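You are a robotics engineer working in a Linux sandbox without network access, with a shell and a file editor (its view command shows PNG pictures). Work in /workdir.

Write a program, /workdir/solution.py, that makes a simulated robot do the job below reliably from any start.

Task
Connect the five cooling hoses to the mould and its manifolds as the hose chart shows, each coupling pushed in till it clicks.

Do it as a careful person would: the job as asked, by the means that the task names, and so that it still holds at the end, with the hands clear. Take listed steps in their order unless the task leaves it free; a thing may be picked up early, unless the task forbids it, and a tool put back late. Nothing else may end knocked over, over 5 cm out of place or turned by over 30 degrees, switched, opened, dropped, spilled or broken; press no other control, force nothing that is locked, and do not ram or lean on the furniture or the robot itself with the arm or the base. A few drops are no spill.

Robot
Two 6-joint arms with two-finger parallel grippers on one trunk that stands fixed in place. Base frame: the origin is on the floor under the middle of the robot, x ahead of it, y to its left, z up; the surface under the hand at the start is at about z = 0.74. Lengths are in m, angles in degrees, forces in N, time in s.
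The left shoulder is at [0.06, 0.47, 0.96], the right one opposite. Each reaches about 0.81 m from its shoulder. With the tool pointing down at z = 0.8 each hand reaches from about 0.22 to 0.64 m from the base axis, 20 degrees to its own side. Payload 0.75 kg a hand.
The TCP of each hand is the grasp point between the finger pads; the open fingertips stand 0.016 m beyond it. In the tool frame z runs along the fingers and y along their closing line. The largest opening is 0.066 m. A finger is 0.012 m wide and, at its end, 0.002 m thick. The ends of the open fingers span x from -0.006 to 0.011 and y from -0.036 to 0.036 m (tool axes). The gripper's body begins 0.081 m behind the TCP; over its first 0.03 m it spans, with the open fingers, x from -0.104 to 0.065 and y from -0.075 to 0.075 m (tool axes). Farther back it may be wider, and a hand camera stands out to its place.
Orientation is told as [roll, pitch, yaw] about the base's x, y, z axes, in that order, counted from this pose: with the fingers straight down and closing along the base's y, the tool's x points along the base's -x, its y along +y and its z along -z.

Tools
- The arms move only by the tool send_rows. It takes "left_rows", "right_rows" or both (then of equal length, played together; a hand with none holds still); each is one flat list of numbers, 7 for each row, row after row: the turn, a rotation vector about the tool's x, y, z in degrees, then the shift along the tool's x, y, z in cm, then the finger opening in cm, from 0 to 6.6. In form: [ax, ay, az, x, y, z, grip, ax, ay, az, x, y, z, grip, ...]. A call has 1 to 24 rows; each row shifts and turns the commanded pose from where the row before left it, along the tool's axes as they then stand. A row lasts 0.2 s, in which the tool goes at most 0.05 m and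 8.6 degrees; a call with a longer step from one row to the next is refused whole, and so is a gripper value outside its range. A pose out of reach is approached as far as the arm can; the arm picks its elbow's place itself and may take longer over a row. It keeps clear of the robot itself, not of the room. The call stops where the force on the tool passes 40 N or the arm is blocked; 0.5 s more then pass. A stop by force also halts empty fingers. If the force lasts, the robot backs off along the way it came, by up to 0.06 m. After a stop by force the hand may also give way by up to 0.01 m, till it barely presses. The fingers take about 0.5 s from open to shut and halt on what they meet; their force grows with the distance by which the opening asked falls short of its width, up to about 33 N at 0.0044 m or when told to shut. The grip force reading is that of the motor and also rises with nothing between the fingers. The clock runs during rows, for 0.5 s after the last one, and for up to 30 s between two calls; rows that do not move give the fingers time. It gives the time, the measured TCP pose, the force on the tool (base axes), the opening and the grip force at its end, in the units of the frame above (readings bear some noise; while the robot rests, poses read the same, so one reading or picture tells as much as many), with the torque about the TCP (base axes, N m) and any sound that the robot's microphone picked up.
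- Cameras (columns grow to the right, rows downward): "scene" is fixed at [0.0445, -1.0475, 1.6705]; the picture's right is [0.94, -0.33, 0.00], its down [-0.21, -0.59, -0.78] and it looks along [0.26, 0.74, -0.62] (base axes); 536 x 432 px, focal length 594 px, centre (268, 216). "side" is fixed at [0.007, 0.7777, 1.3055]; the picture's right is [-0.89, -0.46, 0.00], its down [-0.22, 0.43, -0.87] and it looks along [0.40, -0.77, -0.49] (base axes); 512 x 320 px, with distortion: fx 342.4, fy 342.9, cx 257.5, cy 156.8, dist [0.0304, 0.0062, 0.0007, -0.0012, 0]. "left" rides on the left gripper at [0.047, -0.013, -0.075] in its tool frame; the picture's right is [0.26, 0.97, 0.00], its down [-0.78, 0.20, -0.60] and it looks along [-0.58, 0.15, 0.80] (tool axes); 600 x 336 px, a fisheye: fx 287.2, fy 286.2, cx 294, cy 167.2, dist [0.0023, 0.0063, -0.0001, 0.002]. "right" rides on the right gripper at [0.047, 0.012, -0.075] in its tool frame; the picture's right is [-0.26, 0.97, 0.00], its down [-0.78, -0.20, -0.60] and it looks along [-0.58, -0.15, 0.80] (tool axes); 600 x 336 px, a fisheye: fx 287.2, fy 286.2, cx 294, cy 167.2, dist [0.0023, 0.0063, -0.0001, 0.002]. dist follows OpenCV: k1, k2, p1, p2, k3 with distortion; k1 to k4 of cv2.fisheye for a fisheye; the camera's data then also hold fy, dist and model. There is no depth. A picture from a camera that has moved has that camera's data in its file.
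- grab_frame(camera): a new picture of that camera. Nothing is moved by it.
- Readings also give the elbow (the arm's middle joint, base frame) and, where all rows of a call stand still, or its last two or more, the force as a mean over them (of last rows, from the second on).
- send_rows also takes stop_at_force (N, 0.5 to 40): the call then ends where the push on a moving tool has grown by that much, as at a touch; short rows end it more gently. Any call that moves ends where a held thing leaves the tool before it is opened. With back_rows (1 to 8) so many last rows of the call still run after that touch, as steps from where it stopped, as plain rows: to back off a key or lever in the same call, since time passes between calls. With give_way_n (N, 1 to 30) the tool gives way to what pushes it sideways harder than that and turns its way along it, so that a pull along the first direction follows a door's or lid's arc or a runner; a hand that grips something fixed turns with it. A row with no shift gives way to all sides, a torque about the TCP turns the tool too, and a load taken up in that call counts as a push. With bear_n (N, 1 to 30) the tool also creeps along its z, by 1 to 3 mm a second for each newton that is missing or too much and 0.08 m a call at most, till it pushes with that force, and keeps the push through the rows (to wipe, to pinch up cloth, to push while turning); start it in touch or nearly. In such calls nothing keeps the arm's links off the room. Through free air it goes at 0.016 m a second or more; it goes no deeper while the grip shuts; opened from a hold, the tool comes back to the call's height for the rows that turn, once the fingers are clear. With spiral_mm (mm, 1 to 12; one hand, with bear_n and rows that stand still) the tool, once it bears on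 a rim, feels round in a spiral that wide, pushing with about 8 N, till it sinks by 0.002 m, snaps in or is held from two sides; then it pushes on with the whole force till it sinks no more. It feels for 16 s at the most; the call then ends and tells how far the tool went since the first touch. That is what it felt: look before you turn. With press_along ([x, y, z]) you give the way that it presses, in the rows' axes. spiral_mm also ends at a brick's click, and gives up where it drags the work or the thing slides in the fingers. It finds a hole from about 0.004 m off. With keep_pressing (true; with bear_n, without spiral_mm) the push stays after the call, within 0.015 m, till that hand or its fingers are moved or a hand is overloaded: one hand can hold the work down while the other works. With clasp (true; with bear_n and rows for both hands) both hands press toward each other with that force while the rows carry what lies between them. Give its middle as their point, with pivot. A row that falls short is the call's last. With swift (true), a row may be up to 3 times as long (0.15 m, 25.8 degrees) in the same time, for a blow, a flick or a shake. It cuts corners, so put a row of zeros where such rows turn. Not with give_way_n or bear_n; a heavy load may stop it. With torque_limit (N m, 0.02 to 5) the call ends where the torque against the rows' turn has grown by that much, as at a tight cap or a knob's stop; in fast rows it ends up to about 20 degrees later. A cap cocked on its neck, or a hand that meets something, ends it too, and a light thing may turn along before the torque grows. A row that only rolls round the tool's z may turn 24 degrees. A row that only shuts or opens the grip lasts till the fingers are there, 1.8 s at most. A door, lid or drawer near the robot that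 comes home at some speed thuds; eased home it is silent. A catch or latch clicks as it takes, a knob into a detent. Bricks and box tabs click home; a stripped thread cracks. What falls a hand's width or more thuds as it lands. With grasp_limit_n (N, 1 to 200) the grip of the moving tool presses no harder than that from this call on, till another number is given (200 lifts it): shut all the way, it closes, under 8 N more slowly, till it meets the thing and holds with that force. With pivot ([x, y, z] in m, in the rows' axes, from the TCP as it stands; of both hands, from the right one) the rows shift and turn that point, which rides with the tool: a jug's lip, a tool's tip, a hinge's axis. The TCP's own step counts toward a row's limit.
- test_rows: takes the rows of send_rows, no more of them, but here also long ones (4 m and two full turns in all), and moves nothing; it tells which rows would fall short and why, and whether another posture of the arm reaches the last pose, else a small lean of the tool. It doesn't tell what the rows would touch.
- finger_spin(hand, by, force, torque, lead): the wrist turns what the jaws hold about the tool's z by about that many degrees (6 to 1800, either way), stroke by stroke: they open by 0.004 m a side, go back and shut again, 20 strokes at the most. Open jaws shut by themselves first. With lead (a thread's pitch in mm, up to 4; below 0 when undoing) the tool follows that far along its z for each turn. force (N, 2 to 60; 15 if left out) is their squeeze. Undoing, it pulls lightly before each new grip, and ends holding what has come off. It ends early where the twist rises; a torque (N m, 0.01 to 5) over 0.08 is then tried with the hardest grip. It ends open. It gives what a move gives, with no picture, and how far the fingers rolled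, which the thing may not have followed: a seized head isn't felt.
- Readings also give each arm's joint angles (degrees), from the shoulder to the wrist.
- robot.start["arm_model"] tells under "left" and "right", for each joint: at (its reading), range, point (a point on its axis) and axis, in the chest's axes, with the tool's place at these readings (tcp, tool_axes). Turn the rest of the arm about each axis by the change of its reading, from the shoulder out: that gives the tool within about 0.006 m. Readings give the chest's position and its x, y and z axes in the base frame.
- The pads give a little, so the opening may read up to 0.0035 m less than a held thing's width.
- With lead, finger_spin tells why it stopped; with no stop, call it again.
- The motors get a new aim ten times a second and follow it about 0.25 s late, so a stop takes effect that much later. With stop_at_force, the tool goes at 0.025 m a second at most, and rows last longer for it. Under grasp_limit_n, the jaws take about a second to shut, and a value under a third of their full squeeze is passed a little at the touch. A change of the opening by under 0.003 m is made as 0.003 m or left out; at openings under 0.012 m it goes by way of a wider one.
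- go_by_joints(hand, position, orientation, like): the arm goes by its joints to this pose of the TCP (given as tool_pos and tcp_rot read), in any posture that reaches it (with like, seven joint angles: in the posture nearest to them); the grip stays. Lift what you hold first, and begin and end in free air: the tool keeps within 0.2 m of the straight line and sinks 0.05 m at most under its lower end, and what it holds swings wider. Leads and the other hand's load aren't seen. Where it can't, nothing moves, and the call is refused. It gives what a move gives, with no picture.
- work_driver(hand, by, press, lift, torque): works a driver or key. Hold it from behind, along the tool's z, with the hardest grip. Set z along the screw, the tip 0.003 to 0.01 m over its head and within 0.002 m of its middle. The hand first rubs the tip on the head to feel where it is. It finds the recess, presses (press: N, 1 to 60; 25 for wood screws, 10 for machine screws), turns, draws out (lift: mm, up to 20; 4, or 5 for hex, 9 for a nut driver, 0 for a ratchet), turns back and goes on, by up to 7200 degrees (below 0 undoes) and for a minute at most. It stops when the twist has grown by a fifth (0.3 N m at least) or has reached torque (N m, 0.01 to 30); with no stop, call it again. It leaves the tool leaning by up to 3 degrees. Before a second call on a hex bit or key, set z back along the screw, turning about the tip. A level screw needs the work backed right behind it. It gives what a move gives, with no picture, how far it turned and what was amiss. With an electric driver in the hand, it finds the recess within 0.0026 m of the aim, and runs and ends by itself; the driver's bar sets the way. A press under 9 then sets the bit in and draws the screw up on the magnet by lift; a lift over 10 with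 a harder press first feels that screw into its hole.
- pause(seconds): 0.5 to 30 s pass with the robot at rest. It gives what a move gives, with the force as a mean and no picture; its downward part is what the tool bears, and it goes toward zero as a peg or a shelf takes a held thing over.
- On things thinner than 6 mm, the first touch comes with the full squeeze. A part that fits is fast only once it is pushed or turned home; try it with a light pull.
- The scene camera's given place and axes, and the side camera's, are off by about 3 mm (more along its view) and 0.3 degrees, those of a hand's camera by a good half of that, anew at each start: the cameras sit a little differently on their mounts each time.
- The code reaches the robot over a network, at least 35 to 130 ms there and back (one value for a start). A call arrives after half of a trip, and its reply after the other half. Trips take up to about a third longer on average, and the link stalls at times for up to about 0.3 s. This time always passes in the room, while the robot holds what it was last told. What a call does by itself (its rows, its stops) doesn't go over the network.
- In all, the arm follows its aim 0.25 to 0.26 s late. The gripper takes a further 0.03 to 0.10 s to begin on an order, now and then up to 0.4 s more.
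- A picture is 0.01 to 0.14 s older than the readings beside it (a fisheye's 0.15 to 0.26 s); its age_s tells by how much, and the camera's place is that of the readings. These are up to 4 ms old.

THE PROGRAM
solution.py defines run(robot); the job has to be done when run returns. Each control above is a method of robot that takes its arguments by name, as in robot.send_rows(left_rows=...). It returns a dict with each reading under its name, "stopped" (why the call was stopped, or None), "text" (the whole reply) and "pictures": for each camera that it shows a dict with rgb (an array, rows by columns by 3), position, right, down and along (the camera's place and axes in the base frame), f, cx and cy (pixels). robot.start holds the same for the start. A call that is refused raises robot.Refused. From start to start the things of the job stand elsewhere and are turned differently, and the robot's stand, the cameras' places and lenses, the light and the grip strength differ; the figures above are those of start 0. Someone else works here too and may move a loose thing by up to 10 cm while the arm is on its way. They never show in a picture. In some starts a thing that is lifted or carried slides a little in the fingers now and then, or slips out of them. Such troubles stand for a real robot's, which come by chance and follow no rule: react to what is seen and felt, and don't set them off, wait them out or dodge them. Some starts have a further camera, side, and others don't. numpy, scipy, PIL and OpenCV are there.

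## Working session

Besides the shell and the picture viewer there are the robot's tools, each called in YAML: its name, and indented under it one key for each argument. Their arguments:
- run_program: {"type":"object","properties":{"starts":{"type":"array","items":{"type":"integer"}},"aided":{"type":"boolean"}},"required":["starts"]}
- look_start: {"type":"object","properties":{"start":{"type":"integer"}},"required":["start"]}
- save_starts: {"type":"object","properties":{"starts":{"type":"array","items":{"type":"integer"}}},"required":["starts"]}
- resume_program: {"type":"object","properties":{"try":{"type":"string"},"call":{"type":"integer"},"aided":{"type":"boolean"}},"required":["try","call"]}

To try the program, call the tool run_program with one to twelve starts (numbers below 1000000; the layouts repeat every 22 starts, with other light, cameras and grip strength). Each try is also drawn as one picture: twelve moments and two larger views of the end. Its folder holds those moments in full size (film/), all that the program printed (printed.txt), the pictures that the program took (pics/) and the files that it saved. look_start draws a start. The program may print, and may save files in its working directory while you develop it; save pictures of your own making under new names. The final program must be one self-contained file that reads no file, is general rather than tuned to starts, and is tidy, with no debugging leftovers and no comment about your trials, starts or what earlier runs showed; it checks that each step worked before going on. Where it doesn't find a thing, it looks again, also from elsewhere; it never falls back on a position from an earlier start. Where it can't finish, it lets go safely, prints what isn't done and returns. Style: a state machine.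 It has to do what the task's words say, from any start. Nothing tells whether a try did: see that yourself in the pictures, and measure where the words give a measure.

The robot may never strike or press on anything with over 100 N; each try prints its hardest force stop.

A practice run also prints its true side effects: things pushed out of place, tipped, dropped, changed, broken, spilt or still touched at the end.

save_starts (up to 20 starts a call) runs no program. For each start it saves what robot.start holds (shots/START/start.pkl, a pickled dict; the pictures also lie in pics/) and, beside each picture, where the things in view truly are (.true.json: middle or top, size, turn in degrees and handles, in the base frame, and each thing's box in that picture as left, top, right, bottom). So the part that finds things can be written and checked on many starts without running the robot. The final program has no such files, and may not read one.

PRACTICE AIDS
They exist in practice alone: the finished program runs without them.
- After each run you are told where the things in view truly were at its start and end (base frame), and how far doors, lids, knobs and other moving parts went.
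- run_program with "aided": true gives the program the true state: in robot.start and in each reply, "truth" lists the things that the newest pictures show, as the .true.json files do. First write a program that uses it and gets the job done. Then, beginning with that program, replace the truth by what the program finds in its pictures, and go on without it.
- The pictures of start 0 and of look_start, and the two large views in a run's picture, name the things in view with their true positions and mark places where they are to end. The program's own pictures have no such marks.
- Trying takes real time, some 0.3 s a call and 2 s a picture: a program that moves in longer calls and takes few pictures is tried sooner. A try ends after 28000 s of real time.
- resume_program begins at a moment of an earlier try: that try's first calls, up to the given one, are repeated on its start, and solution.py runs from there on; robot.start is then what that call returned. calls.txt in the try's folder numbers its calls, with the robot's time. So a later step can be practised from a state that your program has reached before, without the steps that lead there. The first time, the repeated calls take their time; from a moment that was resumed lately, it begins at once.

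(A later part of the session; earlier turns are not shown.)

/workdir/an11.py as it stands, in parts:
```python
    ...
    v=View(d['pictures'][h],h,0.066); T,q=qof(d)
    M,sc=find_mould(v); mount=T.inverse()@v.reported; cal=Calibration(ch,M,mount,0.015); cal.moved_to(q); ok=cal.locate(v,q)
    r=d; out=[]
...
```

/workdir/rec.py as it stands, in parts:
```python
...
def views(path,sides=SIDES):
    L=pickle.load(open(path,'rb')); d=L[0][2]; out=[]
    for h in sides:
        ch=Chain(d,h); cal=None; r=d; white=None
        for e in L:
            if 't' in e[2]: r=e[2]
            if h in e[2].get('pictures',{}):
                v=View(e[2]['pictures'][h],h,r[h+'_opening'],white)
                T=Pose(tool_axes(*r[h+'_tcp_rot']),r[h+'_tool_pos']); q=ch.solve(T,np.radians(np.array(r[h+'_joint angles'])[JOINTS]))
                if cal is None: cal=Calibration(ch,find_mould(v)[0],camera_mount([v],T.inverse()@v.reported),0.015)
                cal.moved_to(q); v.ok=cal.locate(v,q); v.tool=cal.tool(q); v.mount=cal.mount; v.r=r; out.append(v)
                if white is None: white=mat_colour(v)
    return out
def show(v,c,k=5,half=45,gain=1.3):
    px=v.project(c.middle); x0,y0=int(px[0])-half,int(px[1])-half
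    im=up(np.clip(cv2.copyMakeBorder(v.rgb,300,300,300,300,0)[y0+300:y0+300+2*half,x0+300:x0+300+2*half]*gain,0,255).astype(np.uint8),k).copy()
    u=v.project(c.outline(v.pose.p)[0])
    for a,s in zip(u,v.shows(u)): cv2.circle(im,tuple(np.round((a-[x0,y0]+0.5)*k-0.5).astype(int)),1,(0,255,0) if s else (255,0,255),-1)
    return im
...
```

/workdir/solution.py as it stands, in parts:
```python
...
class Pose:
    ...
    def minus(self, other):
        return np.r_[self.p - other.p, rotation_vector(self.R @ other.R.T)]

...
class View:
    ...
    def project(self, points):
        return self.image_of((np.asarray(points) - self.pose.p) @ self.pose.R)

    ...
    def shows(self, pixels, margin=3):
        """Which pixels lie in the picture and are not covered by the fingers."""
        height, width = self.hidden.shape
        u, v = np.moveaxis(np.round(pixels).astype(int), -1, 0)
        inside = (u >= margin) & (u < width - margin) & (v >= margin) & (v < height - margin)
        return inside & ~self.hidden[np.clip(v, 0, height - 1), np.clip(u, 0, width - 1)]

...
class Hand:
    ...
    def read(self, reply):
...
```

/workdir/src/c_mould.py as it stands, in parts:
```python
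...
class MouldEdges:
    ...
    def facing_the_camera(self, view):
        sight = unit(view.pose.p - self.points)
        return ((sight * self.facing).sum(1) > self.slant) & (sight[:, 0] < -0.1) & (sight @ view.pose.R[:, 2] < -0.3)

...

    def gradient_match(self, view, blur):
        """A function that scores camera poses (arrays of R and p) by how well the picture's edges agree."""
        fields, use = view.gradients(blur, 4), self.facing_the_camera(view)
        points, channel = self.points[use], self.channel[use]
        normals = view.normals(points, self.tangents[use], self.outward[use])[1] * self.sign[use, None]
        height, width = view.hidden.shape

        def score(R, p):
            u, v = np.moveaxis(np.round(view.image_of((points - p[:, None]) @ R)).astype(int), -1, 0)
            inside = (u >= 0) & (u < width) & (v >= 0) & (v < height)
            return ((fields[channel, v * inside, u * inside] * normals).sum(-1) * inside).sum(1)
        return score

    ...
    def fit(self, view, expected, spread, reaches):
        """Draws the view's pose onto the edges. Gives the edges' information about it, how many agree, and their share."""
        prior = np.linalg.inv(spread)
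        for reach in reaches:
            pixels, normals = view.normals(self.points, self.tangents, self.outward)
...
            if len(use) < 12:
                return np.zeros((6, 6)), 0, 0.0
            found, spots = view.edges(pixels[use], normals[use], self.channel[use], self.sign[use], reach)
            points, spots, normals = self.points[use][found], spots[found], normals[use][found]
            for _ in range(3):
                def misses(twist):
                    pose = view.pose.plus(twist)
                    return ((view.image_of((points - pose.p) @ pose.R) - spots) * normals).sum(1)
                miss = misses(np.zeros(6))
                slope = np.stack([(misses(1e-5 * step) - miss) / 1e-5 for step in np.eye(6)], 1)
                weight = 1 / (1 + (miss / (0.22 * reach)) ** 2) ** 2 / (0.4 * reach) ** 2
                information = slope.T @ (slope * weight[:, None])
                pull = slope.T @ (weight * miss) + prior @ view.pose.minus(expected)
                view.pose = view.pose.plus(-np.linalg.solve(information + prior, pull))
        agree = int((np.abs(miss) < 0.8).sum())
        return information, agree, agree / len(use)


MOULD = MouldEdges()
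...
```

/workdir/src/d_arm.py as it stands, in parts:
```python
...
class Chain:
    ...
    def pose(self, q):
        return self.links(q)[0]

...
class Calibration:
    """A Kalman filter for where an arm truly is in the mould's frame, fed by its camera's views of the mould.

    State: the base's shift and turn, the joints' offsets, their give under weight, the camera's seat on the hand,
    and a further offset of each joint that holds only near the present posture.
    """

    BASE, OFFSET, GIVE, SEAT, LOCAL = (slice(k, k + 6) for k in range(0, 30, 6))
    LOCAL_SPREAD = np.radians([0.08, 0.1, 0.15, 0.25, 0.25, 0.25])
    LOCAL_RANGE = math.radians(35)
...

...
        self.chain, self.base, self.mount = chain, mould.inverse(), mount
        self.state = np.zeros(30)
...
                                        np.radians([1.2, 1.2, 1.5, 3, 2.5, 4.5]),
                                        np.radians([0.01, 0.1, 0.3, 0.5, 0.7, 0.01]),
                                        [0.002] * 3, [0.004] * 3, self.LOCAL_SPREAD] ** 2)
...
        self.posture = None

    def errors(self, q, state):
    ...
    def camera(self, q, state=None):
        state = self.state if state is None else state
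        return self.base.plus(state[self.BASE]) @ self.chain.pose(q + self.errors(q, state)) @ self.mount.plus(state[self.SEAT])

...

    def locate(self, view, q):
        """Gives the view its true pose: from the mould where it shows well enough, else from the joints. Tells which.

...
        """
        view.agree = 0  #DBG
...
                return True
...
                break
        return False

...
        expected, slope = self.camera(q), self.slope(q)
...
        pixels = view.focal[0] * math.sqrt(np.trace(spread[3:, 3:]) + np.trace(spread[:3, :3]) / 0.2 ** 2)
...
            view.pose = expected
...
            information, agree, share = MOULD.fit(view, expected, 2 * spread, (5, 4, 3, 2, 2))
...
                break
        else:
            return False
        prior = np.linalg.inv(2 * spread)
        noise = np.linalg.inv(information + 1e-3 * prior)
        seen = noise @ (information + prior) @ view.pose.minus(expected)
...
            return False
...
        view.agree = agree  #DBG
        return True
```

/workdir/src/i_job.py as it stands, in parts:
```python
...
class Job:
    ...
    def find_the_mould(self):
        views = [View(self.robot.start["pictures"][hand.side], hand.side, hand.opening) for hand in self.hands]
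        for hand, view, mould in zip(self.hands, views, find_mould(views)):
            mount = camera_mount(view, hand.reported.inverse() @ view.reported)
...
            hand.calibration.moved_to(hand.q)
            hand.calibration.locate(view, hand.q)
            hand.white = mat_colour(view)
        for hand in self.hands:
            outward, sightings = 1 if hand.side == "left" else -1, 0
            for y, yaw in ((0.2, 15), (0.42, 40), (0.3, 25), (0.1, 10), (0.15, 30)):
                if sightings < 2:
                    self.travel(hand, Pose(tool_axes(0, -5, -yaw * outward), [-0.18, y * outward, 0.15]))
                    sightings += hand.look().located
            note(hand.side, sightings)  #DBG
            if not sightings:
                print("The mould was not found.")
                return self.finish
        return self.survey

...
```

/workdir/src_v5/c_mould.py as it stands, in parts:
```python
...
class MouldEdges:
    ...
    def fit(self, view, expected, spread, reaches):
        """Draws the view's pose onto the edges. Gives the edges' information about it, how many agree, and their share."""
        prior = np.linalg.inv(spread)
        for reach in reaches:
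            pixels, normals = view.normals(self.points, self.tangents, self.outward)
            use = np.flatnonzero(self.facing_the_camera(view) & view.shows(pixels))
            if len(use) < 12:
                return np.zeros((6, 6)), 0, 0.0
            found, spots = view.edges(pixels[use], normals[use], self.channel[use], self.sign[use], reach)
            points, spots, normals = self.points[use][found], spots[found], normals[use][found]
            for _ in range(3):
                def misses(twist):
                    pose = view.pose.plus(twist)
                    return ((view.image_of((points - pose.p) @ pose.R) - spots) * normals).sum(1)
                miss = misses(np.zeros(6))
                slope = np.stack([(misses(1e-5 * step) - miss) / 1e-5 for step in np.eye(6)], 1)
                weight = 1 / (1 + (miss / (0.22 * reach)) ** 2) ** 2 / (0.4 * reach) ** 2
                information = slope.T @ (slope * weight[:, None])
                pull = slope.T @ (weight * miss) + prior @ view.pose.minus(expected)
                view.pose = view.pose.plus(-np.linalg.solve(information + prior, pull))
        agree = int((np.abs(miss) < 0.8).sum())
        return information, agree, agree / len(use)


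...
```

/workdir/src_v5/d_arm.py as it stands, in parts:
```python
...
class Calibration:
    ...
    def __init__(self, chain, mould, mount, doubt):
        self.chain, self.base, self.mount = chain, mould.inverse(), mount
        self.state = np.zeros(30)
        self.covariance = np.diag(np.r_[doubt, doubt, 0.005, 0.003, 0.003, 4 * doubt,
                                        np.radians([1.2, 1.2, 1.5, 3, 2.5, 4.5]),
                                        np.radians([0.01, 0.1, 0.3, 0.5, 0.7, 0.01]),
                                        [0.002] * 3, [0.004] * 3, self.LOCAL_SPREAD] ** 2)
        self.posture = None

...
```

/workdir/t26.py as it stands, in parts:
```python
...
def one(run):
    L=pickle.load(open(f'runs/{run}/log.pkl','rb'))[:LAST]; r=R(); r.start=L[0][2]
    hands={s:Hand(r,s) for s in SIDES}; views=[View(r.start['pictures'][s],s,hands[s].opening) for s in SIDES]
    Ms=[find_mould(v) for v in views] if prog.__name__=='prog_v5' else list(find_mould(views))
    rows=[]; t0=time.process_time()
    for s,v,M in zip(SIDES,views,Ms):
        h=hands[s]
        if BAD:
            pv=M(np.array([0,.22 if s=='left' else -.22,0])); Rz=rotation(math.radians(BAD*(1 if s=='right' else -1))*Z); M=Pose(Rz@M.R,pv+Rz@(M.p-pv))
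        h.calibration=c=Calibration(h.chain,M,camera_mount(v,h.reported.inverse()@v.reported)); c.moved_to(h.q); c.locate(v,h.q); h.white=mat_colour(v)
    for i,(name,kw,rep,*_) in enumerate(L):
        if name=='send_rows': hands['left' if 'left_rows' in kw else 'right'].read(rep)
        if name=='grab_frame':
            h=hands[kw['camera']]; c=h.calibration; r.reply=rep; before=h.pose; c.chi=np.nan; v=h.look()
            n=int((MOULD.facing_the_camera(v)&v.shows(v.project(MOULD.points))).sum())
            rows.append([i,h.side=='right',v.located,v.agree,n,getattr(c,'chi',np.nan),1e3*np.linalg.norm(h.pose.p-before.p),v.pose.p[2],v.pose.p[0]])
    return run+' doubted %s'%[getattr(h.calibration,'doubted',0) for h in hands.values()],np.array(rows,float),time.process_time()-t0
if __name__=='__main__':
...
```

```bash
cd /workdir && cmp solution.py final_v5.py; python3 - <<'E'
def sub(f,a,b):
    s=open(f).read(); assert s.count(a)==1,(f,a,s.count(a)); open(f,'w').write(s.replace(a,b))
s=open('src/d_arm.py').read(); i=s.index('    def locate(self, view, q):')
s=s[:i]+'''    def locate(self, view, q):
        """Gives the view its true pose: from the mould where it shows well enough, else from the joints. Tells which.

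        Where the mould should show plainly but is not found in its expected place, what has been learnt is doubted.
        """
        view.agree = 0  #DBG
        for covariance, least_share in ((self.covariance, 0.45), (self.covariance + self.doubt, 0.55)):
            if self.corrected_by(view, q, covariance, least_share):
                self.doubted = getattr(self, "doubted", 0) + (least_share > 0.5)  #DBG
                return True
            view.pose = self.camera(q)
            if len(MOULD.in_sight(view)) < 60:
                break
        return False

    def corrected_by(self, view, q, covariance, least_share):
        """Seeks the mould as widely as the covariance allows, and takes in what is found. Tells whether it was."""
        expected, slope = self.camera(q), self.slope(q)
        spread = slope @ covariance @ slope.T + np.diag([2e-4] * 3 + [1e-3] * 3) ** 2
        pixels = view.focal[0] * math.sqrt(np.trace(spread[3:, 3:]) + np.trace(spread[:3, :3]) / 0.2 ** 2)
        for search in ((spread, 2.5, 6000) if pixels > 12 else None, (2 * spread, 2.0, 1500)):
            view.pose = expected
            view.pose = MOULD.search(view, *search) if search else expected
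            information, agree, share = MOULD.fit(view, expected, 2 * spread, (5, 4, 3, 2, 2))
            if agree >= 30 and share > least_share:
                break
        else:
            return False
        prior = np.linalg.inv(2 * spread)
        noise = np.linalg.inv(information + 1e-3 * prior)
        seen = noise @ (information + prior) @ view.pose.minus(expected)
        total = np.linalg.inv(slope @ covariance @ slope.T + noise + np.diag([1e-4] * 3 + [5e-4] * 3) ** 2)
        self.chi = seen @ total @ seen  #DBG
        if seen @ total @ seen > self.GREATEST_SURPRISE:
            return False
        gain = covariance @ slope.T @ total
        covariance = covariance - gain @ slope @ covariance
        self.state, self.covariance = self.state + gain @ seen, (covariance + covariance.T) / 2
        view.agree = agree  #DBG
        return True
'''
open('src/d_arm.py','w').write(s)
sub('src/d_arm.py','''    LOCAL_RANGE = math.radians(35)

    def __init__(self, chain, mould, mount, doubt):''','''    LOCAL_RANGE = math.radians(35)
    GREATEST_SURPRISE = 18

    def __init__(self, chain, mould, mount):''')
sub('src/d_arm.py','np.r_[doubt, doubt, 0.005, 0.003, 0.003, 4 * doubt,','np.r_[0.015, 0.015, 0.005, 0.003, 0.003, 0.06,')
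sub('src/d_arm.py','''        self.posture = None
''','''        self.doubt = self.covariance / 4
        self.doubt[self.BASE, self.BASE] *= 4
        self.posture = None
''')
sub('src/i_job.py','Calibration(hand.chain, mould, mount, 0.015)','Calibration(hand.chain, mould, mount)')
sub('src/c_mould.py','''    def gradient_match(self, view, blur):''','''    def in_sight(self, view):
        """The indices of the edge points that the view should show."""
        return np.flatnonzero(self.facing_the_camera(view) & view.shows(view.project(self.points)))

    def gradient_match(self, view, blur):''')
sub('src/c_mould.py','''            use = np.flatnonzero(self.facing_the_camera(view) & view.shows(pixels))
''','''            use = self.in_sight(view)
''')
sub('t25.py','mount,0.015)','mount)')
sub('t26.py','@v.reported),0.015)','@v.reported))')
sub('t26.py',"    return run,np.array(rows,float)","    return run+' doubted %s'%[getattr(h.calibration,'doubted',0) for h in hands.values()],np.array(rows,float)")
E
python3 build.py; export OMP_NUM_THREADS=1 OPENBLAS_NUM_THREADS=1;  BAD=18 LAST=250 python3 t26.py 045_start235 045_start233 031_start110 031_start112; time python3 t26.py 045_start235 045_start233 031_start110 031_start112 031_start113 031_start114 031_start117 031_start118 031_start120 031_start126
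```

```text
045_start235 doubted [5, 7] looks 78 fixed 45 | close 17/22 | many-edge misses 25 | chi max 49 n>30: 5 | close step med 0.2 max 10.4 | 138s
045_start233 doubted [0, 3] looks 65 fixed 14 | close 0/18 | many-edge misses 33 | chi max 38 n>30: 1 | close step med 0.0 max 0.1 | 137s
031_start110 doubted [2, 0] looks 71 fixed 28 | close 3/10 | many-edge misses 24 | chi max 18 n>30: 0 | close step med 0.0 max 0.7 | 92s
031_start112 doubted [4, 4] looks 82 fixed 46 | close 6/6 | many-edge misses 8 | chi max 26 n>30: 0 | close step med 0.4 max 0.5 | 72s
chi [ 1.  19.2 46.3 48.7]
045_start235 doubted [0, 0] looks 124 fixed 117 | close 35/35 | many-edge misses 0 | chi max 9 n>30: 0 | close step med 0.3 max 1.1 | 12s
045_start233 doubted [0, 0] looks 109 fixed 83 | close 14/18 | many-edge misses 0 | chi max 8 n>30: 0 | close step med 0.3 max 1.1 | 22s
031_start110 doubted [0, 0] looks 116 fixed 83 | close 14/15 | many-edge misses 0 | chi max 4 n>30: 0 | close step med 0.6 max 1.9 | 19s
031_start112 doubted [0, 0] looks 120 fixed 82 | close 13/13 | many-edge misses 0 | chi max 3 n>30: 0 | close step med 0.3 max 0.5 | 20s
031_start113 doubted [0, 0] looks 111 fixed 79 | close 14/15 | many-edge misses 0 | chi max 5 n>30: 0 | close step med 0.5 max 1.1 | 19s
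031_start114 doubted [0, 0] looks 104 fixed 77 | close 12/16 | many-edge misses 3 | chi max 3 n>30: 0 | close step med 0.3 max 1.1 | 20s
031_start117 doubted [0, 0] looks 110 fixed 84 | close 13/16 | many-edge misses 1 | chi max 6 n>30: 0 | close step med 0.4 max 1.0 | 27s
031_start118 doubted [0, 0] looks 110 fixed 87 | close 18/19 | many-edge misses 0 | chi max 9 n>30: 0 | close step med 0.4 max 1.0 | 18s
031_start120 doubted [0, 0] looks 107 fixed 74 | close 13/14 | many-edge misses 0 | chi max 10 n>30: 0 | close step med 0.3 max 0.6 | 18s
031_start126 doubted [0, 0] looks 109 fixed 85 | close 12/14 | many-edge misses 2 | chi max 6 n>30: 0 | close step med 0.5 max 1.7 | 19s
chi [ 0.4  1.4  4.7 10.4]
real	1m47.000s
user	3m5.858s
sys	0m22.549s
```

```bash
cd /workdir; cmp solution.py final_v5.py && echo same; diff -r src src_v5 | head -300; wc -l final_v5.py src/*.py
```

```text
same
diff -r src/c_mould.py src_v5/c_mould.py
77,80d76
<     def in_sight(self, view):
<         """The indices of the edge points that the view should show."""
<         return np.flatnonzero(self.facing_the_camera(view) & view.shows(view.project(self.points)))
< 
113c109
<             use = self.in_sight(view)
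---
>             use = np.flatnonzero(self.facing_the_camera(view) & view.shows(pixels))
135,136c131,132
< def mould_likeness(view, yaws, origins):
<     """How well the brass and the colours in one picture agree with the mould at each of these yaws and places in the base frame."""
---
> def find_mould(view):
>     """The mould's frame in the base frame, roughly, from the brass and the colours in one picture."""
144,161c140,150
<     marks, scores = np.array(marks), []
<     for yaw in yaws:
<         u, v = np.moveaxis(view.project(origins[..., None, :] + marks[:, :3] @ rotation(yaw * Z).T), -1, 0)
<         scores.append(ndimage.map_coordinates(maps, [np.broadcast_to(marks[:, 3], u.shape), v, u], order=0) @ marks[:, 4])
<     return np.array(scores)
< 
< 
< def find_mould(views):
<     """The mould's frame in the base frame, roughly, as each of the two hands sees it.
< 
<     A hand may see only one end of the mould, so what the other sees near the same place counts too.
<     """
<     yaws = np.radians(np.arange(-24, 25, 2))
<     origins = np.stack(np.broadcast_arrays(np.arange(0.40, 0.70, 0.005)[:, None], np.arange(-0.25, 0.25, 0.005), TABLE_HEIGHT), -1)
<     scores = [mould_likeness(view, yaws, origins) for view in views]
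<     for own, other in (scores, scores[::-1]):
<         turn, *place = np.unravel_index((own + ndimage.maximum_filter(other, (9, 15, 15))).argmax(), own.shape)
<         yield Pose(rotation(yaws[turn] * Z), origins[tuple(place)])
---
>     marks = np.array(marks)
>     x, y = (g.ravel() for g in np.meshgrid(np.arange(0.40, 0.70, 0.005), np.arange(-0.25, 0.25, 0.005)))
>     origins = np.stack([x, y, np.full_like(x, TABLE_HEIGHT)], 1)
>     best = (-np.inf, None)
>     for yaw in np.radians(np.arange(-24, 25, 2)):
>         R = rotation(yaw * Z)
>         u, v = np.moveaxis(view.project(origins[:, None] + marks[:, :3] @ R.T), -1, 0)
>         scores = ndimage.map_coordinates(maps, [np.broadcast_to(marks[:, 3], u.shape), v, u], order=0) @ marks[:, 4]
>         if scores.max() > best[0]:
>             best = (scores.max(), Pose(R, origins[scores.argmax()]))
>     return best[1]
diff -r src/d_arm.py src_v5/d_arm.py
60d59
<     GREATEST_SURPRISE = 18
62c61
<     def __init__(self, chain, mould, mount):
---
>     def __init__(self, chain, mould, mount, doubt):
65c64
<         self.covariance = np.diag(np.r_[0.015, 0.015, 0.005, 0.003, 0.003, 0.06,
---
>         self.covariance = np.diag(np.r_[doubt, doubt, 0.005, 0.003, 0.003, 4 * doubt,
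69,70d67
<         self.doubt = self.covariance / 4
<         self.doubt[self.BASE, self.BASE] *= 4
103,118c100
<         """Gives the view its true pose: from the mould where it shows well enough, else from the joints. Tells which.
< 
<         Where the mould should show plainly but is not found in its expected place, what has been learnt is doubted.
<         """
<         view.agree = 0  #DBG
<         for covariance, least_share in ((self.covariance, 0.45), (self.covariance + self.doubt, 0.55)):
<             if self.corrected_by(view, q, covariance, least_share):
<                 self.doubted = getattr(self, "doubted", 0) + (least_share > 0.5)  #DBG
<                 return True
<             view.pose = self.camera(q)
<             if len(MOULD.in_sight(view)) < 60:
<                 break
<         return False
< 
<     def corrected_by(self, view, q, covariance, least_share):
<         """Seeks the mould as widely as the covariance allows, and takes in what is found. Tells whether it was."""
---
>         """Gives the view its true pose: from the mould where it shows well enough, else from the joints. Tells which."""
120c102,103
<         spread = slope @ covariance @ slope.T + np.diag([2e-4] * 3 + [1e-3] * 3) ** 2
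---
>         spread = slope @ self.covariance @ slope.T + np.diag([2e-4] * 3 + [1e-3] * 3) ** 2
>         view.pose = expected
122,124c105,108
<         for search in ((spread, 2.5, 6000) if pixels > 12 else None, (2 * spread, 2.0, 1500)):
<             view.pose = expected
<             view.pose = MOULD.search(view, *search) if search else expected
---
>         if pixels > 12:
>             view.pose = MOULD.search(view, spread, 2.5, 6000)
>         view.agree = 0  #DBG
>         for attempt in range(2):
126c110
<             if agree >= 30 and share > least_share:
---
>             if agree >= 30 and share > 0.45:
128,129c112,115
<         else:
<             return False
---
>             view.pose = expected
>             if attempt == 1:
>                 return False
>             view.pose = MOULD.search(view, 2 * spread, 2.0, 1500)
133,139c119,124
<         total = np.linalg.inv(slope @ covariance @ slope.T + noise + np.diag([1e-4] * 3 + [5e-4] * 3) ** 2)
<         self.chi = seen @ total @ seen  #DBG
<         if seen @ total @ seen > self.GREATEST_SURPRISE:
<             return False
<         gain = covariance @ slope.T @ total
<         covariance = covariance - gain @ slope @ covariance
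<         self.state, self.covariance = self.state + gain @ seen, (covariance + covariance.T) / 2
---
>         noise = noise + np.diag([1e-4] * 3 + [5e-4] * 3) ** 2
>         total = np.linalg.inv(slope @ self.covariance @ slope.T + noise)
>         gain = self.covariance @ slope.T @ total
>         self.state = self.state + gain @ seen
>         self.covariance = self.covariance - gain @ slope @ self.covariance
>         self.covariance = (self.covariance + self.covariance.T) / 2
diff -r src/i_job.py src_v5/i_job.py
220,221c220,221
<         views = [View(self.robot.start["pictures"][hand.side], hand.side, hand.opening) for hand in self.hands]
<         for hand, view, mould in zip(self.hands, views, find_mould(views)):
---
>         for hand in self.hands:
>             view = View(self.robot.start["pictures"][hand.side], hand.side, hand.opening)
223c223
<             hand.calibration = Calibration(hand.chain, mould, mount)
---
>             hand.calibration = Calibration(hand.chain, find_mould(view), mount, 0.015)
  1735 final_v5.py
    77 src/a_geometry.py
   169 src/b_camera.py
   161 src/c_mould.py
   141 src/d_arm.py
   253 src/e_coupling.py
   100 src/f_hose.py
   163 src/g_hand.py
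   256 src/h_plan.py
   449 src/i_job.py
  3504 total
```

```bash
cd /workdir; cat src/d_arm.py; cat src/c_mould.py
```

```text
# ---------------------------------------------------------------- an arm's geometry and its errors

TABLE_HEIGHT = 0.74
JOINTS = [0, 1, 3, 4, 5, 6]


class Chain:
    """The arm's kinematics as the robot tells them, in the base frame."""

    def __init__(self, start, side):
        model = start["arm_model"][side]
        chest = Pose(orthonormal(np.array(start["chest axes"]).T), start["chest position"])
        self.at = np.radians(np.array(model["at"])[JOINTS])
        self.points = chest(np.array(model["point"])[JOINTS])
        self.axes = unit(np.array(model["axis"])[JOINTS]) @ chest.R.T
        self.tool = chest @ Pose(orthonormal(np.array(model["tool_axes"]).T), model["tcp"])

    def links(self, q):
        """The tool's pose, and each joint's axis and point."""
        R, p, axes, points = np.eye(3), np.zeros(3), np.empty((6, 3)), np.empty((6, 3))
        for k in range(6):
            axes[k], points[k] = R @ self.axes[k], R @ self.points[k] + p
            R = R @ rotation(self.axes[k] * (q[k] - self.at[k]))
            p = points[k] - R @ self.points[k]
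        return Pose(R, p) @ self.tool, axes, points

    def pose(self, q):
        return self.links(q)[0]

    def solve(self, target, q):
        """Joint angles near q that put the tool at the target, or None."""
        for _ in range(25):
            pose, axes, points = self.links(q)
            miss = target.minus(pose)
            if np.abs(miss).max() < 2e-6:
                return q
            jacobian = np.concatenate([np.cross(axes, pose.p - points), axes], 1).T
            step = np.linalg.solve(jacobian.T @ jacobian + 1e-7 * np.eye(6), jacobian.T @ miss)
            q = q + step * min(1.0, 0.5 / np.abs(step).max())
        return None

    def weight_moments(self, q):
        """Roughly the moments of the arm's weight on its joints."""
        pose, axes, points = self.links(q)
        masses = ((points[2], 0.7, 2), (points[4], 0.6, 3), ((points[4] + pose.p) / 2, 0.9, 6))
        return sum(np.cross(place - points, -9.8 * mass * Z) * axes * (np.arange(6) < carriers)[:, None]
                   for place, mass, carriers in masses).sum(1)


class Calibration:
    """A Kalman filter for where an arm truly is in the mould's frame, fed by its camera's views of the mould.

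    State: the base's shift and turn, the joints' offsets, their give under weight, the camera's seat on the hand,
    and a further offset of each joint that holds only near the present posture.
    """

    BASE, OFFSET, GIVE, SEAT, LOCAL = (slice(k, k + 6) for k in range(0, 30, 6))
    LOCAL_SPREAD = np.radians([0.08, 0.1, 0.15, 0.25, 0.25, 0.25])
    LOCAL_RANGE = math.radians(35)
    GREATEST_SURPRISE = 18

    def __init__(self, chain, mould, mount):
        self.chain, self.base, self.mount = chain, mould.inverse(), mount
        self.state = np.zeros(30)
        self.covariance = np.diag(np.r_[0.015, 0.015, 0.005, 0.003, 0.003, 0.06,
                                        np.radians([1.2, 1.2, 1.5, 3, 2.5, 4.5]),
                                        np.radians([0.01, 0.1, 0.3, 0.5, 0.7, 0.01]),
                                        [0.002] * 3, [0.004] * 3, self.LOCAL_SPREAD] ** 2)
        self.doubt = self.covariance / 4
        self.doubt[self.BASE, self.BASE] *= 4
        self.posture = None

    def errors(self, q, state):
        return state[self.OFFSET] + state[self.GIVE] * (self.chain.weight_moments(q) - [0, 8, 4, 0, 0, 0]) + state[self.LOCAL]

    def camera(self, q, state=None):
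        state = self.state if state is None else state
        return self.base.plus(state[self.BASE]) @ self.chain.pose(q + self.errors(q, state)) @ self.mount.plus(state[self.SEAT])

    def tool(self, q):
        return self.camera(q) @ self.mount.inverse()

    def joints_for(self, tool, q):
        """The joint readings near q at which the tool truly has this pose, or None."""
        hand = self.base.plus(self.state[self.BASE]).inverse() @ tool @ self.mount @ self.mount.plus(self.state[self.SEAT]).inverse()
        true = self.chain.solve(hand, q + self.errors(q, self.state))
        return None if true is None else true - self.errors(true - self.state[self.OFFSET], self.state)

    def moved_to(self, q):
        if self.posture is not None:
            keep = np.ones(30)
            keep[self.LOCAL] = math.exp(-np.linalg.norm(q - self.posture) / self.LOCAL_RANGE - 0.01)
            self.state = self.state * keep
            self.covariance = self.covariance * np.outer(keep, keep)
            self.covariance[self.LOCAL, self.LOCAL] += np.diag((1 - keep[self.LOCAL] ** 2) * self.LOCAL_SPREAD ** 2)
        self.posture = q

    def slope(self, q):
        pose = self.camera(q)
        return np.stack([self.camera(q, self.state + 1e-5 * step).minus(pose) / 1e-5 for step in np.eye(30)], 1)

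    def locate(self, view, q):
        """Gives the view its true pose: from the mould where it shows well enough, else from the joints. Tells which.

        Where the mould should show plainly but is not found in its expected place, what has been learnt is doubted.
        """
        view.agree = 0  #DBG
        for covariance, least_share in ((self.covariance, 0.45), (self.covariance + self.doubt, 0.55)):
            if self.corrected_by(view, q, covariance, least_share):
                self.doubted = getattr(self, "doubted", 0) + (least_share > 0.5)  #DBG
                return True
            view.pose = self.camera(q)
            if len(MOULD.in_sight(view)) < 60:
                break
        return False

    def corrected_by(self, view, q, covariance, least_share):
        """Seeks the mould as widely as the covariance allows, and takes in what is found. Tells whether it was."""
        expected, slope = self.camera(q), self.slope(q)
        spread = slope @ covariance @ slope.T + np.diag([2e-4] * 3 + [1e-3] * 3) ** 2
        pixels = view.focal[0] * math.sqrt(np.trace(spread[3:, 3:]) + np.trace(spread[:3, :3]) / 0.2 ** 2)
        for search in ((spread, 2.5, 6000) if pixels > 12 else None, (2 * spread, 2.0, 1500)):
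            view.pose = expected
            view.pose = MOULD.search(view, *search) if search else expected
            information, agree, share = MOULD.fit(view, expected, 2 * spread, (5, 4, 3, 2, 2))
            if agree >= 30 and share > least_share:
                break
        else:
            return False
        prior = np.linalg.inv(2 * spread)
        noise = np.linalg.inv(information + 1e-3 * prior)
        seen = noise @ (information + prior) @ view.pose.minus(expected)
        total = np.linalg.inv(slope @ covariance @ slope.T + noise + np.diag([1e-4] * 3 + [5e-4] * 3) ** 2)
        self.chi = seen @ total @ seen  #DBG
        if seen @ total @ seen > self.GREATEST_SURPRISE:
            return False
        gain = covariance @ slope.T @ total
        covariance = covariance - gain @ slope @ covariance
        self.state, self.covariance = self.state + gain @ seen, (covariance + covariance.T) / 2
        view.agree = agree  #DBG
        return True
# ---------------------------------------------------------------- the mould
# The mould's frame: the origin lies on the table under the middle of its front face; x leads into it, y to the left.

PORT_HEIGHT, PORT_FACE = 0.050, -0.0102
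PORT_Y = {"A": 0.262, "B": 0.215, **{str(n): 0.045 * (3.5 - n) for n in range(1, 7)}, "C": -0.215, "D": -0.262}
MANIFOLD_Y, MANIFOLD_HALF_WIDTH, MANIFOLD_DEPTH = 0.2385, 0.047, 0.045
MOULD_TOP = 0.092


def port_mouth(port):
    return np.array([PORT_FACE, PORT_Y[port], PORT_HEIGHT])


def behind_mould(eye, point):
    """Whether the line of sight to the point meets the mould, a manifold or the ports."""
    line = eye + np.linspace(0, 1, 80)[:, None] * (point - eye)
    wide, high = np.abs(line[:, 1]) < MANIFOLD_Y + MANIFOLD_HALF_WIDTH, line[:, 2]
    return bool(np.any(wide & (high < MOULD_TOP) & (line[:, 0] > np.where(np.abs(high - PORT_HEIGHT) < 0.011, PORT_FACE, 0))))


def mat_colour(view):
    """The colour that the grey mat before the mould has in this camera."""
    x, y = np.meshgrid(np.arange(-0.16, -0.03, 0.005), np.arange(-0.4, 0.4, 0.005))
    pixels = view.project(np.stack([x, y, 0 * x], -1).reshape(-1, 3))
    u, v = np.round(pixels[view.shows(pixels)]).astype(int).T
    colours = view.rgb[v, u].astype(float)
    return np.median(colours[colours.min(1) > np.percentile(colours.min(1), 40)], 0)


class MouldEdges:
    """Points on the sharp edges of the mould and its manifolds, each with the colour step that crosses it."""

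    def __init__(self):
        self.rows = []
        for y in PORT_Y.values():
            self.add_port(y)
            self.add_label((0, y, 0.0756), 0.0111 * Y, 0.0102 * Z, -X)
            self.add_label((0.0175, y, MOULD_TOP), 0.0133 * Y, 0.0135 * X, Z)
        for y, colour in ((MANIFOLD_Y, BLUE), (-MANIFOLD_Y, RED)):
            self.add_label((0, y, 0.0214), 0.0222 * Y, 0.0093 * Z, -X)
            for side in (Y, -Y):
                foot = y * Y + MANIFOLD_HALF_WIDTH * side + 0.01 * Z
                self.add_line(foot, foot + 0.08 * Z, side, -side, colour, -1, 6)
                foot = foot + MANIFOLD_DEPTH * X
                self.add_line(foot, foot + 0.08 * Z, X, side, colour, -1, 6)
        self.add_line((0, -0.165, 0), (0, 0.165, 0), -Z, -X, LIGHT, 1, 24)
        table = np.array(self.rows)
        self.points, self.tangents, self.outward, self.facing = (table[:, k:k + 3] for k in range(0, 12, 3))
        self.channel, self.sign, self.slant = table[:, 12].astype(int), table[:, 13], table[:, 14]

    def add_line(self, a, b, outward, facing, channel, sign, count, slant=0.02):
        a, b = np.asarray(a, float), np.asarray(b, float)
        for share in 0.1 + 0.8 * (np.arange(count) + 0.5) / count:
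            self.rows.append(np.r_[a + share * (b - a), unit(b - a), outward, facing, channel, sign, slant])

    def add_label(self, middle, u, v, facing):
        for a, b in ((u, v), (-u, v), (v, u), (-v, u)):
            self.add_line(middle + a - b, middle + a + b, unit(a), facing, LIGHT, -1, 3, slant=0.2)

    def add_port(self, y):
        def radial(degrees):
            return np.array([0, math.cos(math.radians(degrees)), math.sin(math.radians(degrees))])

        back = np.array([0, y, PORT_HEIGHT])
        front = back + PORT_FACE * X
        for angle in range(0, 360, 30):
            self.rows.append(np.r_[front + 0.00537 * radial(angle), radial(angle + 90), radial(angle), -X, YELLOW, 1, 0.2])
        for angle in range(0, 360, 60):
            a, b, flat = 0.01066 * radial(angle - 30), 0.01066 * radial(angle + 30), radial(angle)
            self.add_line(front + a, front + b, flat, -flat, YELLOW, -1, 2)
            self.add_line(back + a, back + b, flat, flat, YELLOW, -1, 2)

    def facing_the_camera(self, view):
        sight = unit(view.pose.p - self.points)
        return ((sight * self.facing).sum(1) > self.slant) & (sight[:, 0] < -0.1) & (sight @ view.pose.R[:, 2] < -0.3)

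    def in_sight(self, view):
        """The indices of the edge points that the view should show."""
        return np.flatnonzero(self.facing_the_camera(view) & view.shows(view.project(self.points)))

    def gradient_match(self, view, blur):
        """A function that scores camera poses (arrays of R and p) by how well the picture's edges agree."""
        fields, use = view.gradients(blur, 4), self.facing_the_camera(view)
        points, channel = self.points[use], self.channel[use]
        normals = view.normals(points, self.tangents[use], self.outward[use])[1] * self.sign[use, None]
        height, width = view.hidden.shape

        def score(R, p):
            u, v = np.moveaxis(np.round(view.image_of((points - p[:, None]) @ R)).astype(int), -1, 0)
            inside = (u >= 0) & (u < width) & (v >= 0) & (v < height)
            return ((fields[channel, v * inside, u * inside] * normals).sum(-1) * inside).sum(1)
        return score

    def search(self, view, spread, blur, count):
        """The best-scoring of many camera poses drawn round the view's own from the covariance `spread`."""
        score, start = self.gradient_match(view, blur), view.pose
        draw = np.random.default_rng(0)
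        root = np.linalg.cholesky(spread + 1e-12 * np.eye(6))
        kept = np.zeros((1, 6))
        for scale in (1.0, 0.35, 0.12):
            twists = kept[draw.integers(len(kept), size=count)] + scale * draw.normal(size=(count, 6)) @ root.T
            twists = np.concatenate([kept, twists])
            turned = Rotation.from_rotvec(twists[:, 3:]).as_matrix() @ start.R
            scores = np.concatenate([score(turned[k:k + 500], start.p + twists[k:k + 500, :3]) for k in range(0, len(twists), 500)])
            kept = twists[np.argsort(-scores)[:12]]
        return start.plus(kept[0])

    def fit(self, view, expected, spread, reaches):
        """Draws the view's pose onto the edges. Gives the edges' information about it, how many agree, and their share."""
        prior = np.linalg.inv(spread)
        for reach in reaches:
            pixels, normals = view.normals(self.points, self.tangents, self.outward)
            use = self.in_sight(view)
            if len(use) < 12:
                return np.zeros((6, 6)), 0, 0.0
            found, spots = view.edges(pixels[use], normals[use], self.channel[use], self.sign[use], reach)
            points, spots, normals = self.points[use][found], spots[found], normals[use][found]
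            for _ in range(3):
                def misses(twist):
                    pose = view.pose.plus(twist)
                    return ((view.image_of((points - pose.p) @ pose.R) - spots) * normals).sum(1)
                miss = misses(np.zeros(6))
                slope = np.stack([(misses(1e-5 * step) - miss) / 1e-5 for step in np.eye(6)], 1)
                weight = 1 / (1 + (miss / (0.22 * reach)) ** 2) ** 2 / (0.4 * reach) ** 2
                information = slope.T @ (slope * weight[:, None])
                pull = slope.T @ (weight * miss) + prior @ view.pose.minus(expected)
                view.pose = view.pose.plus(-np.linalg.solve(information + prior, pull))
        agree = int((np.abs(miss) < 0.8).sum())
        return information, agree, agree / len(use)


MOULD = MouldEdges()


def mould_likeness(view, yaws, origins):
    """How well the brass and the colours in one picture agree with the mould at each of these yaws and places in the base frame."""
    brass = view.shades["brass"]
    maps = np.array([cv2.GaussianBlur(cv2.dilate(brass, disc(3)), (0, 0), 2.5) - cv2.GaussianBlur(brass, (0, 0), 12),
                     *(cv2.GaussianBlur(view.shades[colour], (0, 0), 4) for colour in ("blue", "red"))]) * ~view.hidden
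    marks = [(*port_mouth(port) + 0.004 * X, 0, 1.0) for port in PORT_Y]
    for y, layer in ((MANIFOLD_Y, 1), (-MANIFOLD_Y, 2)):
        marks += [(0, y + dy, z, layer, 0.25) for dy in (-0.038, 0, 0.038) for z in (0.038, 0.075)]
        marks += [(0, y + dy, z, layer, -0.25) for dy in (-0.075, 0.075) for z in (0.02, 0.05)]
    marks, scores = np.array(marks), []
    for yaw in yaws:
        u, v = np.moveaxis(view.project(origins[..., None, :] + marks[:, :3] @ rotation(yaw * Z).T), -1, 0)
        scores.append(ndimage.map_coordinates(maps, [np.broadcast_to(marks[:, 3], u.shape), v, u], order=0) @ marks[:, 4])
    return np.array(scores)


def find_mould(views):
    """The mould's frame in the base frame, roughly, as each of the two hands sees it.

    A hand may see only one end of the mould, so what the other sees near the same place counts too.
    """
    yaws = np.radians(np.arange(-24, 25, 2))
    origins = np.stack(np.broadcast_arrays(np.arange(0.40, 0.70, 0.005)[:, None], np.arange(-0.25, 0.25, 0.005), TABLE_HEIGHT), -1)
    scores = [mould_likeness(view, yaws, origins) for view in views]
    for own, other in (scores, scores[::-1]):
        turn, *place = np.unravel_index((own + ndimage.maximum_filter(other, (9, 15, 15))).argmax(), own.shape)
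        yield Pose(rotation(yaws[turn] * Z), origins[tuple(place)])
```

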